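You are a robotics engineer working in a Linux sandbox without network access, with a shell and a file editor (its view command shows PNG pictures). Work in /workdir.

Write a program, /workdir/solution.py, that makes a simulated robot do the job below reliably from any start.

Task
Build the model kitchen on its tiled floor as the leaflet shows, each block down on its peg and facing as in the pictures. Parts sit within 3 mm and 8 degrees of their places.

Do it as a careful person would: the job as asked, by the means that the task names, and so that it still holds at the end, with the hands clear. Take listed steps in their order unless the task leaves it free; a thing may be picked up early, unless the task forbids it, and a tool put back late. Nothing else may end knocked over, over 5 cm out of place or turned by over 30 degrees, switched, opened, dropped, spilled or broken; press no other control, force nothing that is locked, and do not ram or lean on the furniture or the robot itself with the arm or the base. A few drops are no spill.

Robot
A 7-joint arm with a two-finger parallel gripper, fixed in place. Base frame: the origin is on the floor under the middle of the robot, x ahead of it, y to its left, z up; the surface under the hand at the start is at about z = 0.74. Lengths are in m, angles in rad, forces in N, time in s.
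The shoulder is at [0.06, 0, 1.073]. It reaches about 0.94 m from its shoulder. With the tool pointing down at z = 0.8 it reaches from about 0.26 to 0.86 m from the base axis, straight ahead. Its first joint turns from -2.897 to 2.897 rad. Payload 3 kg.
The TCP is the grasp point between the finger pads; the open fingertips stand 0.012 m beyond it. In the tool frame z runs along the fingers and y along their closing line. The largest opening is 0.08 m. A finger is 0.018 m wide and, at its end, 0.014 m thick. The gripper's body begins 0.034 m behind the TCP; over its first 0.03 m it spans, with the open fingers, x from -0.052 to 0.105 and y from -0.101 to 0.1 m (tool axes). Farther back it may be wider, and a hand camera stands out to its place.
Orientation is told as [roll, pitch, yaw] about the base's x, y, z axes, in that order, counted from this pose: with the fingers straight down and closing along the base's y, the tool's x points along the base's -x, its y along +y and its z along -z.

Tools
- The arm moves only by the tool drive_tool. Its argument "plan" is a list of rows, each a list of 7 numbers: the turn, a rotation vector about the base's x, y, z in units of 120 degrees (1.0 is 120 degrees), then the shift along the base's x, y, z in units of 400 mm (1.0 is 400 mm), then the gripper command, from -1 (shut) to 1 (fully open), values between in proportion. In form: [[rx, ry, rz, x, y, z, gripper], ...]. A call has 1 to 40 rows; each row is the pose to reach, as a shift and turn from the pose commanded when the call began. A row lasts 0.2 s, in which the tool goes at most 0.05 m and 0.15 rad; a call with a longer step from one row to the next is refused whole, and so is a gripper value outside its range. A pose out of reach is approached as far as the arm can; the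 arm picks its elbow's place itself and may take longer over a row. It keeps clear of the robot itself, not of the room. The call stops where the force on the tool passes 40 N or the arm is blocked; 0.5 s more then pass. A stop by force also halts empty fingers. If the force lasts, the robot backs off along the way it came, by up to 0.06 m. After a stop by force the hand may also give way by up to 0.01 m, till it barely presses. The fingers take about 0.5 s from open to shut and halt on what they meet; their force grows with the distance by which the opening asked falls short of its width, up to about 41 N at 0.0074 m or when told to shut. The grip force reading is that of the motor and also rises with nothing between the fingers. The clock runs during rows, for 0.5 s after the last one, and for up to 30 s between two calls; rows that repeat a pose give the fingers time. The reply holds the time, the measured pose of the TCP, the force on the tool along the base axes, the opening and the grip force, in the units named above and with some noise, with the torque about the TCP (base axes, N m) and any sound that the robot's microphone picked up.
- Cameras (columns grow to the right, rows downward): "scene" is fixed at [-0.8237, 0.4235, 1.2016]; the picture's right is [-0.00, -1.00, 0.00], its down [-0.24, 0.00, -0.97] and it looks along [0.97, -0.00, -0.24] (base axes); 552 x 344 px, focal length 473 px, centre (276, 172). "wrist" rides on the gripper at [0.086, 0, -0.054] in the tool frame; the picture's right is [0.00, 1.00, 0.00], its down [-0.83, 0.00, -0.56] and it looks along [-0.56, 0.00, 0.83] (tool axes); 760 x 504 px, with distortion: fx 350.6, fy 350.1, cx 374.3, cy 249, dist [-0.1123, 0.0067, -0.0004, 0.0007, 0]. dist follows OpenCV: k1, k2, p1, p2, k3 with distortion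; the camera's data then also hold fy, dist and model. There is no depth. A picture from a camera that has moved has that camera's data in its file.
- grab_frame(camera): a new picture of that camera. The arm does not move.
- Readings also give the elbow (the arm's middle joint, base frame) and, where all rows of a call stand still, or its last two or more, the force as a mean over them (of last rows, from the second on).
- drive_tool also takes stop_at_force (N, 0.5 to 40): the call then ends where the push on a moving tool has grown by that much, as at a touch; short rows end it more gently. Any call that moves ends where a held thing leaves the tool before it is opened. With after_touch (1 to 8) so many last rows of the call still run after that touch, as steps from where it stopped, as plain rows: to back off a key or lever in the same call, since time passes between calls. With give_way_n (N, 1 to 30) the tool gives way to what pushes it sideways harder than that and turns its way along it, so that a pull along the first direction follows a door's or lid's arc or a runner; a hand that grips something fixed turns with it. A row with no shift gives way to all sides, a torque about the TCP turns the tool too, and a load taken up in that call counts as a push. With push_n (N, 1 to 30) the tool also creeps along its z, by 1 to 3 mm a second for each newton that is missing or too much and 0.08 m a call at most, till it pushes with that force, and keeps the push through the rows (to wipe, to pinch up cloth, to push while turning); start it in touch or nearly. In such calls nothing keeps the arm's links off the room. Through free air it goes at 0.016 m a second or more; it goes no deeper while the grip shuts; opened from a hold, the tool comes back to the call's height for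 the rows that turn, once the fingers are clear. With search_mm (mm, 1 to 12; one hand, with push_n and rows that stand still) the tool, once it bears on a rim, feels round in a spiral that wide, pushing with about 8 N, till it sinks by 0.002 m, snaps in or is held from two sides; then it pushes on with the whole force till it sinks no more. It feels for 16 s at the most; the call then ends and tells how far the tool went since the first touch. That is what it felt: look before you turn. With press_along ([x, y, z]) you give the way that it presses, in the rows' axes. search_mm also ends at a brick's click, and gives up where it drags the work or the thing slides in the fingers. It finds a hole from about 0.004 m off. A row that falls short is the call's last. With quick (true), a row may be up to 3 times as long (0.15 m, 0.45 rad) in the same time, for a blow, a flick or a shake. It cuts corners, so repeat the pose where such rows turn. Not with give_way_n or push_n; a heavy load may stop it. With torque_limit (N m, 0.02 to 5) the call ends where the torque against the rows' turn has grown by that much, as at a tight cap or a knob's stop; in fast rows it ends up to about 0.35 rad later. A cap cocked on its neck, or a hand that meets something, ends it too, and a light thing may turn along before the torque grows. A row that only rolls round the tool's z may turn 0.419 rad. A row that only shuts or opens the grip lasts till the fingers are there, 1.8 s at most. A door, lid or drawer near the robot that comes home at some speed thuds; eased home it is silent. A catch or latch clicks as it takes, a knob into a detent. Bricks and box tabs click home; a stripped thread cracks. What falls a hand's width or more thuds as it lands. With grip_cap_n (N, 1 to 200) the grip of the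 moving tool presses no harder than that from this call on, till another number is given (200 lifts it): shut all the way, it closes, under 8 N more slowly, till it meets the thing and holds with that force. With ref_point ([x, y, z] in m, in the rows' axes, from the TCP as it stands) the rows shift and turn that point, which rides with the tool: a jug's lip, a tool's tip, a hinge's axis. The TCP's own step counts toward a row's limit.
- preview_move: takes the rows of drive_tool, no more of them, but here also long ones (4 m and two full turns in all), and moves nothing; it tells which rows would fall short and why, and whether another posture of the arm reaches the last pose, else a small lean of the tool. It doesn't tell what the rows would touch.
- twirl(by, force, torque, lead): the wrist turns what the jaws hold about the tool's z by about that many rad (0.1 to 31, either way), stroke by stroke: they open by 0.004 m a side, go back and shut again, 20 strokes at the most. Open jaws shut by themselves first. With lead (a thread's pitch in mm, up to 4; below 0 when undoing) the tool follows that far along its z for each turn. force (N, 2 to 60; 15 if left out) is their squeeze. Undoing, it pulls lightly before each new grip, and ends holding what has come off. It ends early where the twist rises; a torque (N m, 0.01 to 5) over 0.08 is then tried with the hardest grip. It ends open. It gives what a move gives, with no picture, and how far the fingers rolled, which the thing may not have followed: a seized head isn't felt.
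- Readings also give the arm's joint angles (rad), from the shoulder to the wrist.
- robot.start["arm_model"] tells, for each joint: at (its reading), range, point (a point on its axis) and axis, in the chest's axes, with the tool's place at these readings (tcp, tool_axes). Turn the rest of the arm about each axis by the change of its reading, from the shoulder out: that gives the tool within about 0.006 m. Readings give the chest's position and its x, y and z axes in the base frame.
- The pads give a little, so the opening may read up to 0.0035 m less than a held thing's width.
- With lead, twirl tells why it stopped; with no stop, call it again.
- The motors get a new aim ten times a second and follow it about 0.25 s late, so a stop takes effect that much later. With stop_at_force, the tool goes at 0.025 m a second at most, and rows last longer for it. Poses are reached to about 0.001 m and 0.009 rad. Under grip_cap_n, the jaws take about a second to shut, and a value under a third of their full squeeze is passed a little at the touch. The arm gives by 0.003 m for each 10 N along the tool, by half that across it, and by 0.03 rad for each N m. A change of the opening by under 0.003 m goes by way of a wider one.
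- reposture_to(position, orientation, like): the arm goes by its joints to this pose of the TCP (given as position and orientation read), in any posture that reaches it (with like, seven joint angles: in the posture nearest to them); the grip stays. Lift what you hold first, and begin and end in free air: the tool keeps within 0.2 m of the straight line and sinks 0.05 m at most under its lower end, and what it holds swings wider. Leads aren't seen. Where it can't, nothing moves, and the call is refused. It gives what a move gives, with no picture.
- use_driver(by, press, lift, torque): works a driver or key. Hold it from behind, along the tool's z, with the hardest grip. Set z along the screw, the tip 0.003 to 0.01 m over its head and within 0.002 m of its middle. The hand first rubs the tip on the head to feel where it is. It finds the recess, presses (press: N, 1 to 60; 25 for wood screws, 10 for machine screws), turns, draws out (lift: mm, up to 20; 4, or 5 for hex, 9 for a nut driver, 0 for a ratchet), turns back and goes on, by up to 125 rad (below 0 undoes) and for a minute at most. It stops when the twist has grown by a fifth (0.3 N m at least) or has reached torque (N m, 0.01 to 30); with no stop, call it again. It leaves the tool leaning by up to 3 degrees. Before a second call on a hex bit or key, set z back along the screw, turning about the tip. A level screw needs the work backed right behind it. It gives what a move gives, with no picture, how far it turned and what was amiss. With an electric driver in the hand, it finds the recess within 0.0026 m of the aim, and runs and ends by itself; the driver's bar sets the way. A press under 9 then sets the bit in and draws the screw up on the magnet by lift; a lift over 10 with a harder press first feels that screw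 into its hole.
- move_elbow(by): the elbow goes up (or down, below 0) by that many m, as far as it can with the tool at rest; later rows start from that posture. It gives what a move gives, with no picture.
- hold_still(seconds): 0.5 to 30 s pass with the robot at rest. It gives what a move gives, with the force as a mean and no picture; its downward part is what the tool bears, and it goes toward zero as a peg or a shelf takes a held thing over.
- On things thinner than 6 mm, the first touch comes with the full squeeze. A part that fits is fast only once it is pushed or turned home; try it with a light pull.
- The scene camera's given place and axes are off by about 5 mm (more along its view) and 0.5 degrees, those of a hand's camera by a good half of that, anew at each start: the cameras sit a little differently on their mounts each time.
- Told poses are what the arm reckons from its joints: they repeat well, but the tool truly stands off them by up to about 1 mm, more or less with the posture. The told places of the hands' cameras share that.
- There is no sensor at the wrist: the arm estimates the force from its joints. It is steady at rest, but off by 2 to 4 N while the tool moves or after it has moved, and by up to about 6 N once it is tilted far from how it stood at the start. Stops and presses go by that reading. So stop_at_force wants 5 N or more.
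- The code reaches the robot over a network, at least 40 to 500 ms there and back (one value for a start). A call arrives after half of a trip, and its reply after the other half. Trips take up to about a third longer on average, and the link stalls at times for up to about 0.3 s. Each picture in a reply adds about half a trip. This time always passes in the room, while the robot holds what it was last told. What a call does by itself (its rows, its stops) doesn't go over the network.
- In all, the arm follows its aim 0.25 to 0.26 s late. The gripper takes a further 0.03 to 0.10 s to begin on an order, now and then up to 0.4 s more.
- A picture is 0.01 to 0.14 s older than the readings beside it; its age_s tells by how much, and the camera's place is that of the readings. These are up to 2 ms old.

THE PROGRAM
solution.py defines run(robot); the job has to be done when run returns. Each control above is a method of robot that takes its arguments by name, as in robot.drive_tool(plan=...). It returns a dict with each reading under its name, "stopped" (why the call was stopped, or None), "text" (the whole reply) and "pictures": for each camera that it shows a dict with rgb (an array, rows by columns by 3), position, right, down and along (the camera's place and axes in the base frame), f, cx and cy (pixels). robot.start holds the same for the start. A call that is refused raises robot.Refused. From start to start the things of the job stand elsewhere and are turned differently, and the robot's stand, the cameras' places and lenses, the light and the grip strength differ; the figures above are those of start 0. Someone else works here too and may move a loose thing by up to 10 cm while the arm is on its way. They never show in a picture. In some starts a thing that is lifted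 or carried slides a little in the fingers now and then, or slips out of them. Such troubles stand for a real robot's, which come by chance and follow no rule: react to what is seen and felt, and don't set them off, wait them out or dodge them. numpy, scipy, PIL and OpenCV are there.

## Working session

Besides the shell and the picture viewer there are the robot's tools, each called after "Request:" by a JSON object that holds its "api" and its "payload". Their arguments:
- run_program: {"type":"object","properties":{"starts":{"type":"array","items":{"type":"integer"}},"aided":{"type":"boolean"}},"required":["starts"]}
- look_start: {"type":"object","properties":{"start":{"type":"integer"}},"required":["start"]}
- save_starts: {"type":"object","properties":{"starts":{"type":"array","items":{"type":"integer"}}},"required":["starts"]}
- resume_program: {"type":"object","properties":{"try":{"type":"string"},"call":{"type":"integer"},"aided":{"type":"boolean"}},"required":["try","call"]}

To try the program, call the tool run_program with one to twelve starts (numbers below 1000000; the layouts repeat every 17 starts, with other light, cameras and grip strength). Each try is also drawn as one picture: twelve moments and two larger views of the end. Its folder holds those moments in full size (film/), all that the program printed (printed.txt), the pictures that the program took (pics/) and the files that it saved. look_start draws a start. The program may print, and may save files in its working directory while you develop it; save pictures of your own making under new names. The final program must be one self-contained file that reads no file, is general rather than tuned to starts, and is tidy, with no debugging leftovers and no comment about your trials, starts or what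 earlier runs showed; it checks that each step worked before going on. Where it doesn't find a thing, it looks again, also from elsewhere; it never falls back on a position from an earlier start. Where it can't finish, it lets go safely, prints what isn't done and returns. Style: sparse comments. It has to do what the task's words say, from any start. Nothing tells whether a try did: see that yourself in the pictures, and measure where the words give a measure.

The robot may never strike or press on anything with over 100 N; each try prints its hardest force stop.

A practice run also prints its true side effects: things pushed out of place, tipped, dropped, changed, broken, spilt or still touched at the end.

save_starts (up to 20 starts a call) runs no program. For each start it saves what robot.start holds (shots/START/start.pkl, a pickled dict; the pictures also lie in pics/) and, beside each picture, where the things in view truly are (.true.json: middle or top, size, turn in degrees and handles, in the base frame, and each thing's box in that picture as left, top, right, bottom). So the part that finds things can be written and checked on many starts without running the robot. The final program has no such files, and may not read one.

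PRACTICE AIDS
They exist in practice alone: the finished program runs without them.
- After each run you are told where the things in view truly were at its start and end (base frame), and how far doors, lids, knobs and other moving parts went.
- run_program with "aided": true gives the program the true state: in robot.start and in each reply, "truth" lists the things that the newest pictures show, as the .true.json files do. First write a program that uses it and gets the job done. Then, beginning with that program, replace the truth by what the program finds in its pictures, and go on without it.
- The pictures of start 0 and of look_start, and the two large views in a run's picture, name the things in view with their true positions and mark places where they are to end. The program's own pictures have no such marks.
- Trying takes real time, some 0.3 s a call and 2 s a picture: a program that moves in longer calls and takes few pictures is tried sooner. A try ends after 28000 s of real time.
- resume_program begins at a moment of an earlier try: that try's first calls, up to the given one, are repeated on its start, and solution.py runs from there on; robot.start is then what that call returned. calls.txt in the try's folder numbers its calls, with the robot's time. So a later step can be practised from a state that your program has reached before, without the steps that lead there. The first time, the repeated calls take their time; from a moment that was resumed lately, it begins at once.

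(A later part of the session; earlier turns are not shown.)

```bash
cd /workdir; wc -l src/*.py; ls runs | tail -20
```

```text
   171 src/00_head.py
    23 src/10_parts.py
   287 src/20_view.py
   116 src/25_bench.py
   147 src/28_kinds.py
   310 src/30_find.py
    76 src/35_chain.py
   148 src/40_arm.py
   293 src/45_plan.py
   222 src/50_scout.py
   235 src/60_job.py
  2028 total
011_start23
011_start24
011_start25
012_start18
012_start26
012_start27
012_start28
012_start29
012_start30
012_start31
012_start32
012_start33
013_start0
013_start5
014_start1
014_start10
014_start11
014_start2
014_start3
014_start4
```

```bash
cd /workdir; cat src/00_head.py src/35_chain.py src/40_arm.py
```

```text
"""Builds the model kitchen of the leaflet on its tiled floor."""
import collections
import copy
import functools
import itertools
import math

import cv2
import numpy as np
from scipy import ndimage, special
from scipy.spatial.transform import Rotation

cv2.setNumThreads(1)

MM = 0.001
UP = np.array([0.0, 0.0, 1.0])
CORNERS = np.array(list(itertools.product((-1.0, 1.0), repeat=3)))


class Mishap(Exception):
    """A step did not work, and is to be tried again."""


class Unfinished(Exception):
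    """The job can't be finished."""


# ---------------------------------------------------------------- geometry

def unit(v):
    return v / np.maximum(np.linalg.norm(v, axis=-1, keepdims=True), 1e-12)


def wrap(angle):
    return (angle + math.pi) % (2 * math.pi) - math.pi


def turn(w):
    return Rotation.from_rotvec(w).as_matrix()


def turn_z(angle):
    return turn(np.multiply.outer(angle, UP))


def turn_vector(R):
    return Rotation.from_matrix(R).as_rotvec()


def pose(R=np.eye(3), p=(0.0, 0.0, 0.0)):
    R, p = np.asarray(R), np.asarray(p)
    T = np.zeros(np.broadcast_shapes(R.shape[:-2], p.shape[:-1]) + (4, 4))
    T[..., :3, :3], T[..., :3, 3], T[..., 3, 3] = R, p, 1.0
    return T


def inverse(T):
    R = np.swapaxes(T[..., :3, :3], -1, -2)
    return pose(R, -(R @ T[..., :3, 3:])[..., 0])


def apply(T, points):
    return np.asarray(points) @ np.swapaxes(T[..., :3, :3], -1, -2) + (T[:3, 3] if T.ndim == 2 else T[..., None, :3, 3])


def shifted(T, by):
    return pose(T[..., :3, :3], T[..., :3, 3] + by)


def backed(T, by):
    return shifted(T, -by * T[..., :3, 2])


def twisted(T, step, about):
    """T turned by step[3:] about a point and then shifted by step[:3]."""
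    R = turn(step[..., 3:])
    return pose(R, about + step[..., :3] - R @ about) @ T


def grid(*axes):
    return np.stack(np.meshgrid(*axes, indexing="ij"), -1)


def heading(T):
    return math.atan2(T[1, 0], T[0, 0])


def angle_between(A, B):
    return float(np.linalg.norm(turn_vector(A[:3, :3] @ B[:3, :3].T)))


def distance(A, B):
    return np.linalg.norm(A[..., :3, 3] - B[..., :3, 3], axis=-1)


class Boxes:
    """Oriented boxes: their poses (n, 4, 4) and half sizes (n, 3)."""

    def __init__(self, poses=(), halves=()):
        self.poses = np.reshape(poses, (-1, 4, 4))
        self.halves = np.reshape(halves, (-1, 3))

    @staticmethod
    def spanning(spans):
        spans = np.reshape(spans, (-1, 3, 2)) * MM
        return Boxes(pose(p=spans.mean(2)), np.abs(spans[..., 1] - spans[..., 0]) / 2)

    def __add__(self, other):
        return Boxes(np.concatenate([self.poses, other.poses]), np.concatenate([self.halves, other.halves]))

    def __len__(self):
        return len(self.halves)

    def __getitem__(self, index):
        return Boxes(self.poses[index], self.halves[index])

    def moved(self, T):
        return Boxes(T @ self.poses, self.halves)

    def grown(self, by):
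        return Boxes(self.poses, self.halves + by)

    def corners(self):
        return apply(self.poses, CORNERS * self.halves[:, None]).reshape(-1, 3)

    def local(self, points):
        return (points - self.poses[:, None, :3, 3]) @ self.poses[:, :3, :3]

    def contain(self, points):
        return (np.abs(self.local(points)) <= self.halves[:, None]).all(2).any(0)

    def hide(self, eye, points):
        """Which of the points lie behind or inside a box, as seen from the eye."""
        middle = points.mean(0)
        sight, to_box = middle - eye, self.poses[:, :3, 3] - eye
        along = np.clip(to_box @ sight / (sight @ sight), 0, 1)
        spread = np.linalg.norm(points - middle, axis=1).max()
        near = self[np.linalg.norm(to_box - along[:, None] * sight, axis=1) < spread + np.linalg.norm(self.halves, axis=1)]
        start = near.local(eye[None])
        step = 1 / (near.local(points) - start + 1e-12)
        centre, width = -start * step, np.abs(near.halves[:, None] * step)
        low, high = centre - width, centre + width
        enter = np.maximum(np.maximum(low[..., 0], low[..., 1]), low[..., 2])
        leave = np.minimum(np.minimum(high[..., 0], high[..., 1]), high[..., 2])
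        return ((enter < leave) & (enter < 1) & (leave > 0)).any(0)

    def clearance(self, placements, others, cap=0.03):
        """For each placement of these boxes, a lower bound of their distance from the others."""
        result = np.full(len(placements), cap)
        mine = placements[:, None] @ self.poses
        offset = others.local(mine[..., :3, 3].reshape(-1, 3))
        rough = np.linalg.norm(np.maximum(np.abs(offset) - others.halves[:, None], 0), axis=2)
        j, k = np.nonzero(rough < np.tile(np.linalg.norm(self.halves, axis=1), len(placements)) + cap)
        for s in range(0, len(j), 20000):
            jj, kk = j[s:s + 20000], k[s:s + 20000]
            R = np.swapaxes(others.poses[jj, :3, :3], 1, 2) @ mine.reshape(-1, 4, 4)[kk, :3, :3]
            t, a, b, A = offset[jj, kk], others.halves[jj], self.halves[kk % len(self)], np.abs(R)
            gap = np.maximum((np.abs(t) - a - (A @ b[..., None])[..., 0]).max(1),
                             (np.abs((t[:, None] @ R)[:, 0]) - b - (a[:, None] @ A)[:, 0]).max(1))
            u, v = [1, 2, 0], [2, 0, 1]
            cross = (np.abs(t[:, v, None] * R[:, u] - t[:, u, None] * R[:, v])
                     - a[:, u, None] * A[:, v] - a[:, v, None] * A[:, u]
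                     - b[:, None, u] * A[:, :, v] - b[:, None, v] * A[:, :, u])
            sine = np.sqrt(np.maximum(1 - R * R, 1e-9))
            gap = np.maximum(gap, np.where(sine > 0.02, cross / sine, -1.0).max((1, 2)))
            np.minimum.at(result, kk // len(self), gap)
        return result


def join(groups):
    return sum(groups, Boxes())


# ---------------------------------------------------------------- the arm

TOOL_DOWN = np.diag([-1.0, 1.0, -1.0])
WIDEST = 0.08
TIP = 0.0123
BODY = Boxes.spanning([(-23, 23, -101, 101, -62, -34), (-32, 32, -104, 104, -108, -62), (-52, -23, -17, 17, -81, -43),
                       (30, 75, -6, 6, -97, -68), (73, 110, -14, 14, -83, -46), (-45, 45, -86, 104, -146, -108),
                       (-48, 48, -48, 48, -290, -146)])


def fingers(opening, travel=0.0):
    w = opening / 2 / MM
    return Boxes.spanning([(-x, x, s * (w + a), s * (w + b + travel / MM), z0, z1) for s in (-1, 1) for x, a, b, z0, z1 in
                           ((9, 0, 14.5, -6, TIP / MM), (10, 4, 21, -14, -5), (11, 9, 27, -34, -14))])


def hand(opening):
    return BODY + fingers(opening)


def reading_pose(reply):
    return pose(Rotation.from_euler("xyz", reply["orientation"]).as_matrix() @ TOOL_DOWN, reply["position"])


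class Chain:
    """The arm's kinematics, for many poses at once."""

    def __init__(self, start):
        model, chest = start["arm_model"], pose(np.transpose(start["chest axes"]), start["chest position"])
        self.at, self.range = np.array(model["at"]), np.array(model["range"])
        self.range[3, 0] = 0.66
        self.points, self.axes = apply(chest, model["point"]), np.array(model["axis"]) @ chest[:3, :3].T
        self.tool = reading_pose(start)
        self.shoulder = self.points[1]

    def forward(self, q):
        R, p, points, axes = np.eye(3), np.zeros((len(q), 3)), [], []
        for point, axis, angle in zip(self.points, self.axes, (q - self.at).T):
            points.append(p + R @ point)
            axes.append(np.broadcast_to(R @ axis, p.shape))
            K = np.cross(np.eye(3), axis)
            R = R @ (np.eye(3) + np.sin(angle)[:, None, None] * K + (1 - np.cos(angle))[:, None, None] * (K @ K))
            p = points[-1] - R @ point
        return pose(R, p) @ self.tool, np.stack(points, 1), np.stack(axes, 1)

    def bearing(self, T):
        offset = T[..., :3, 3] - self.shoulder
        return np.arctan2(offset[..., 1], offset[..., 0])

    def split(self, T):
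        """An orientation as a turn about the vertical, within the wrist's range, and a lean after it."""
        z = T[..., :3, 2]
        lean = unit(np.cross(-UP, z)) * np.arccos(np.clip(-z[..., 2:], -1, 1))
        upright = turn(-lean) @ T[..., :3, :3] @ TOOL_DOWN
        middle = self.bearing(T) - self.range[6].mean()
        return middle + wrap(np.arctan2(upright[..., 1, 0], upright[..., 0, 0]) - middle), lean

    def solve(self, T):
        """For each pose: how far the joints stay from their ends (below 0: out of reach), and the arm's points."""
        q = np.tile([0.0, 0.55, 0.0, 1.7, 0.0, 0.9, 0.0], (len(T), 1))
        q[:, 0] = self.bearing(T)
        q[:, 6] = q[:, 0] - self.split(T)[0]
        ease = np.array([1.0, 1.0, 0.25, 1.0, 0.6, 1.0, 1.0])
        for i in range(16):
            now, points, axes = self.forward(q)
            error = np.hstack([T[:, :3, 3] - now[:, :3, 3], 0.3 * turn_vector(T[:, :3, :3] @ np.swapaxes(now[:, :3, :3], 1, 2))])
            J = np.concatenate([np.cross(axes, now[:, None, :3, 3] - points), 0.3 * axes], 2)
            pull = -q * np.array([0, 0, 0.5, 0, 0.2, 0, 0]) * (i < 12)
            gram = np.swapaxes(J, 1, 2) @ (J * ease[:, None]) + np.eye(6) * (2e-3 if i < 4 else 5e-5)
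            rest = error - (pull[:, None] @ J)[:, 0]
            q = q + np.clip(pull + ease * (J @ np.linalg.solve(gram, rest[..., None]))[..., 0], -0.4, 0.4)
            q[:, 3] = np.maximum(q[:, 3], 0.55)
        slack = np.minimum(q - self.range[:, 0], self.range[:, 1] - q).min(1)
        return np.where(np.linalg.norm(error, axis=1) < 0.002, slack, -1.0), points


def between(A, B, step, angle):
    """Poses from A (left out) straight to B."""
    shift, w = B[:3, 3] - A[:3, 3], turn_vector(B[:3, :3] @ A[:3, :3].T)
    n = max(1, math.ceil(max(np.linalg.norm(shift) / step, np.linalg.norm(w) / angle)))
    f = np.arange(1, n + 1)[:, None] / n
    return pose(turn(f * w) @ A[:3, :3], A[:3, 3] + f * shift)


def upper_hull(values):
    x = np.arange(len(values))
    for i, j in itertools.combinations(x, 2):
        values = np.where((x > i) & (x < j), np.maximum(values, np.interp(x, (i, j), values[[i, j]])), values)
    return values


class Arm:
    """Moves the tool in the frame in which the hand's camera is told, which differs a little from the readings'."""

    def __init__(self, robot):
        self.robot, self.chain = robot, Chain(robot.start)
        self.grip, self.load = WIDEST, Boxes()
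        self.offset, self.mount, self.grey = np.zeros(3), np.eye(4), None
        self.read(robot.start)
        self.camera = inverse(self.T) @ View(robot.start["pictures"]["wrist"]).told

    def read(self, reply):
        self.T = shifted(reading_pose(reply), self.offset)
        self.width, self.stopped = reply["width"], reply["stopped"]

    def rows(self, poses):
        turns = turn_vector(poses[:, :3, :3] @ self.T[:3, :3].T) / math.radians(120)
        grip = np.full(len(poses), np.clip(2 * self.grip / WIDEST - 1, -1, 1))
        return np.column_stack([turns, (poses[:, :3, 3] - self.T[:3, 3]) / 0.4, grip]).tolist()

    def follow(self, path, step=0.04, **options):
        """Goes straight from pose to pose; False if the arm was stopped on the way or fell short."""
        path = [self.T] + list(path)
        todo = np.concatenate([between(A, B, step, min(0.12, 4 * step)) for A, B in zip(path, path[1:])])
        while len(todo):
            turned = np.linalg.norm(turn_vector(todo[:40, :3, :3] @ self.T[:3, :3].T), axis=1) > 2.8
            n = int(np.argmax(turned)) if turned.any() else len(turned)
            self.read(self.robot.drive_tool(plan=self.rows(todo[:n]), **options))
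            short = np.linalg.norm(self.T[:3, 3] - todo[n - 1, :3, 3]) > 0.008 or angle_between(self.T, todo[n - 1]) > 0.028
            if self.stopped or short:
                return False
            todo = todo[n:]
        return True

    def set_grip(self, opening, **options):
        self.grip = opening
        self.read(self.robot.drive_tool(plan=self.rows(self.T[None]), **options))

    def creep(self, target, step):
        """Goes slowly to a pose; False if something is in the way."""
        return any(self.follow([target], step, stop_at_force=8) or distance(self.T, target) < 0.0012 for _ in range(2))

    def touch(self, depth):
        """Goes down until the tool meets something; True if it did."""
        self.follow([shifted(self.T, -depth * UP)], 0.0015, stop_at_force=7)
        return bool(self.stopped)

    def settle(self, target, point):
        """Corrects the tool's pose until a point that rides on it is where it should be."""
        for _ in range(3):
            error = apply(target, point) - apply(self.T, point)
            if np.linalg.norm(error[:2]) > 0.0004:
                self.follow([shifted(self.T, error)] * 2)

    def feel_for_hole(self):
        self.read(self.robot.drive_tool(plan=self.rows(np.array([self.T] * 3)), push_n=9, search_mm=4, press_along=[0, 0, -1]))

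    def shape(self):
        return hand(self.width) + self.load

    def travel(self, target, obstacles, opening):
        """Goes clear of the obstacles to a pose; False if there is no way or the arm did not get there."""
        shape = self.shape() if len(self.load) else hand(min(opening, self.width)) + fingers(max(opening, self.width))
        path = self.route(self.T, target, shape, obstacles)
        if path is None:
            return False
        self.grip = opening
        return self.follow(np.concatenate([path, target[None]]))

    def look(self):
        blind = fingers(self.width).moved(inverse(self.camera))
        view = View(self.robot.grab_frame(camera="wrist")["pictures"]["wrist"], self.mount, blind, self.grey)
        view.reading = shifted(self.T, -self.offset)
        return view

    def adopt(self, views, mount, grey):
        """Takes over a calibration, and finds the offset of the readings from the same views."""
        A = np.vstack([np.hstack([view.reading[:3, :3], np.eye(3)[:, :2]]) for view in views])
        x = np.linalg.lstsq(A, np.concatenate([view.told[:3, 3] - view.reading[:3, 3] for view in views]), rcond=None)[0]
        R = Rotation.from_matrix([view.reading[:3, :3].T @ view.told[:3, :3] for view in views]).mean().as_matrix()
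        self.T = shifted(self.T, np.r_[x[3:], 0] - self.offset)
        self.camera, self.offset, self.mount, self.grey = pose(R, x[:3]), np.r_[x[3:], 0], mount, grey
        for view in views:
            view.grey = grey

    def aimed(self, eyes, targets, bearings):
        """Tool poses that put the camera at the eyes, with the targets in the middle of its picture."""
        along = unit(targets - eyes)
        right = np.stack([-np.sin(bearings), np.cos(bearings), 0 * bearings], -1)
        right = unit(right - along * (along * right).sum(-1, keepdims=True))
        return pose(np.stack([right, np.cross(along, right), along], -1), eyes) @ inverse(self.camera)

    def room(self, poses, obstacles):
        """For each pose: the joints' slack, and how far the wrist and forearm stay from the obstacles."""
        slack, points = self.chain.solve(poses)
        if not len(obstacles):
            return slack, np.ones(len(poses))
        spots = np.stack([points[:, 5] + f * (points[:, 3] - points[:, 5]) for f in (0, 0.25, 0.5)], 1)
        beyond = np.maximum(np.abs(obstacles.local(spots.reshape(-1, 3))) - obstacles.halves[:, None], 0)
        return slack, np.linalg.norm(beyond, axis=2).min(0).reshape(-1, 3).min(1) - 0.08

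    def arc(self, A, B):
        """Poses from A to B, turning the way that the wrist allows."""
        (yaw0, lean0), (yaw1, lean1) = self.chain.split(A), self.chain.split(B)
        turning = abs(yaw1 - yaw0) + np.linalg.norm(lean1 - lean0)
        f = np.linspace(0, 1, 2 + int(max(np.linalg.norm(B[:3, 3] - A[:3, 3]) / 0.03, turning / 0.115)))[:, None]
        R = turn(lean0 + f * (lean1 - lean0)) @ turn_z(yaw0 + f[:, 0] * (yaw1 - yaw0)) @ TOOL_DOWN
        return pose(R, A[:3, 3] + f * (B[:3, 3] - A[:3, 3]))

    def route(self, A, B, shape, obstacles, margin=0.014):
        """The lowest clear way from A to B for a shape that rides on the tool, or None."""
        line = self.arc(A, B)
        lifts = np.r_[0:0.06:0.01, 0.06:0.4:0.02]
        lifted = shifted(line[:, None], lifts[:, None] * UP)
        gaps = shape.clearance(lifted.reshape(-1, 4, 4), obstacles, margin).reshape(len(line), -1)
        near_end = np.linalg.norm(line[:, None, :3, 3] - line[[0, -1], :3, 3], axis=2) / 0.05
        near_end = near_end + np.linalg.norm(line[:, None, :2, 0] - line[[0, -1], :2, 0], axis=2) / 0.5
        wanted = np.minimum(margin, (gaps[[0, -1], 0] + near_end * margin).min(1))
        blocked = gaps < wanted[:, None] - 0.002
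        heights = np.where(blocked, lifts + np.gradient(lifts), 0).max(1)
        heights = upper_hull(line[:, 2, 3] + ndimage.maximum_filter1d(heights, 3)) - line[:, 2, 3]
        for end in (0, -1):
            if gaps[end, lifts <= heights[end]].min() < min(gaps[end, 0], 0.003) - 0.002:
                return None
        inward = unit((self.chain.shoulder - line[:, :3, 3]) * (1, 1, 0)) * np.sin(np.linspace(0, math.pi, len(line)))[:, None]
        for rise, pull in ((0, 0), (0.05, 0), (0.1, 0), (0.05, 0.06), (0.1, -0.06), (0.12, 0.12), (0.2, 0), (0.2, -0.12)):
            path = shifted(line, (heights + rise)[:, None] * UP + pull * inward)
            slack, gap = self.room(path, obstacles)
            clear = not pull or (shape.clearance(path, obstacles, margin) >= wanted - 0.002).all()
            if clear and slack.min() >= min(0.02, *slack[[0, -1]]) > -0.02 and gap.min() > min(0, *gap[[0, -1]]) - 0.005:
                return np.concatenate([path, B[None]])
        return None
```

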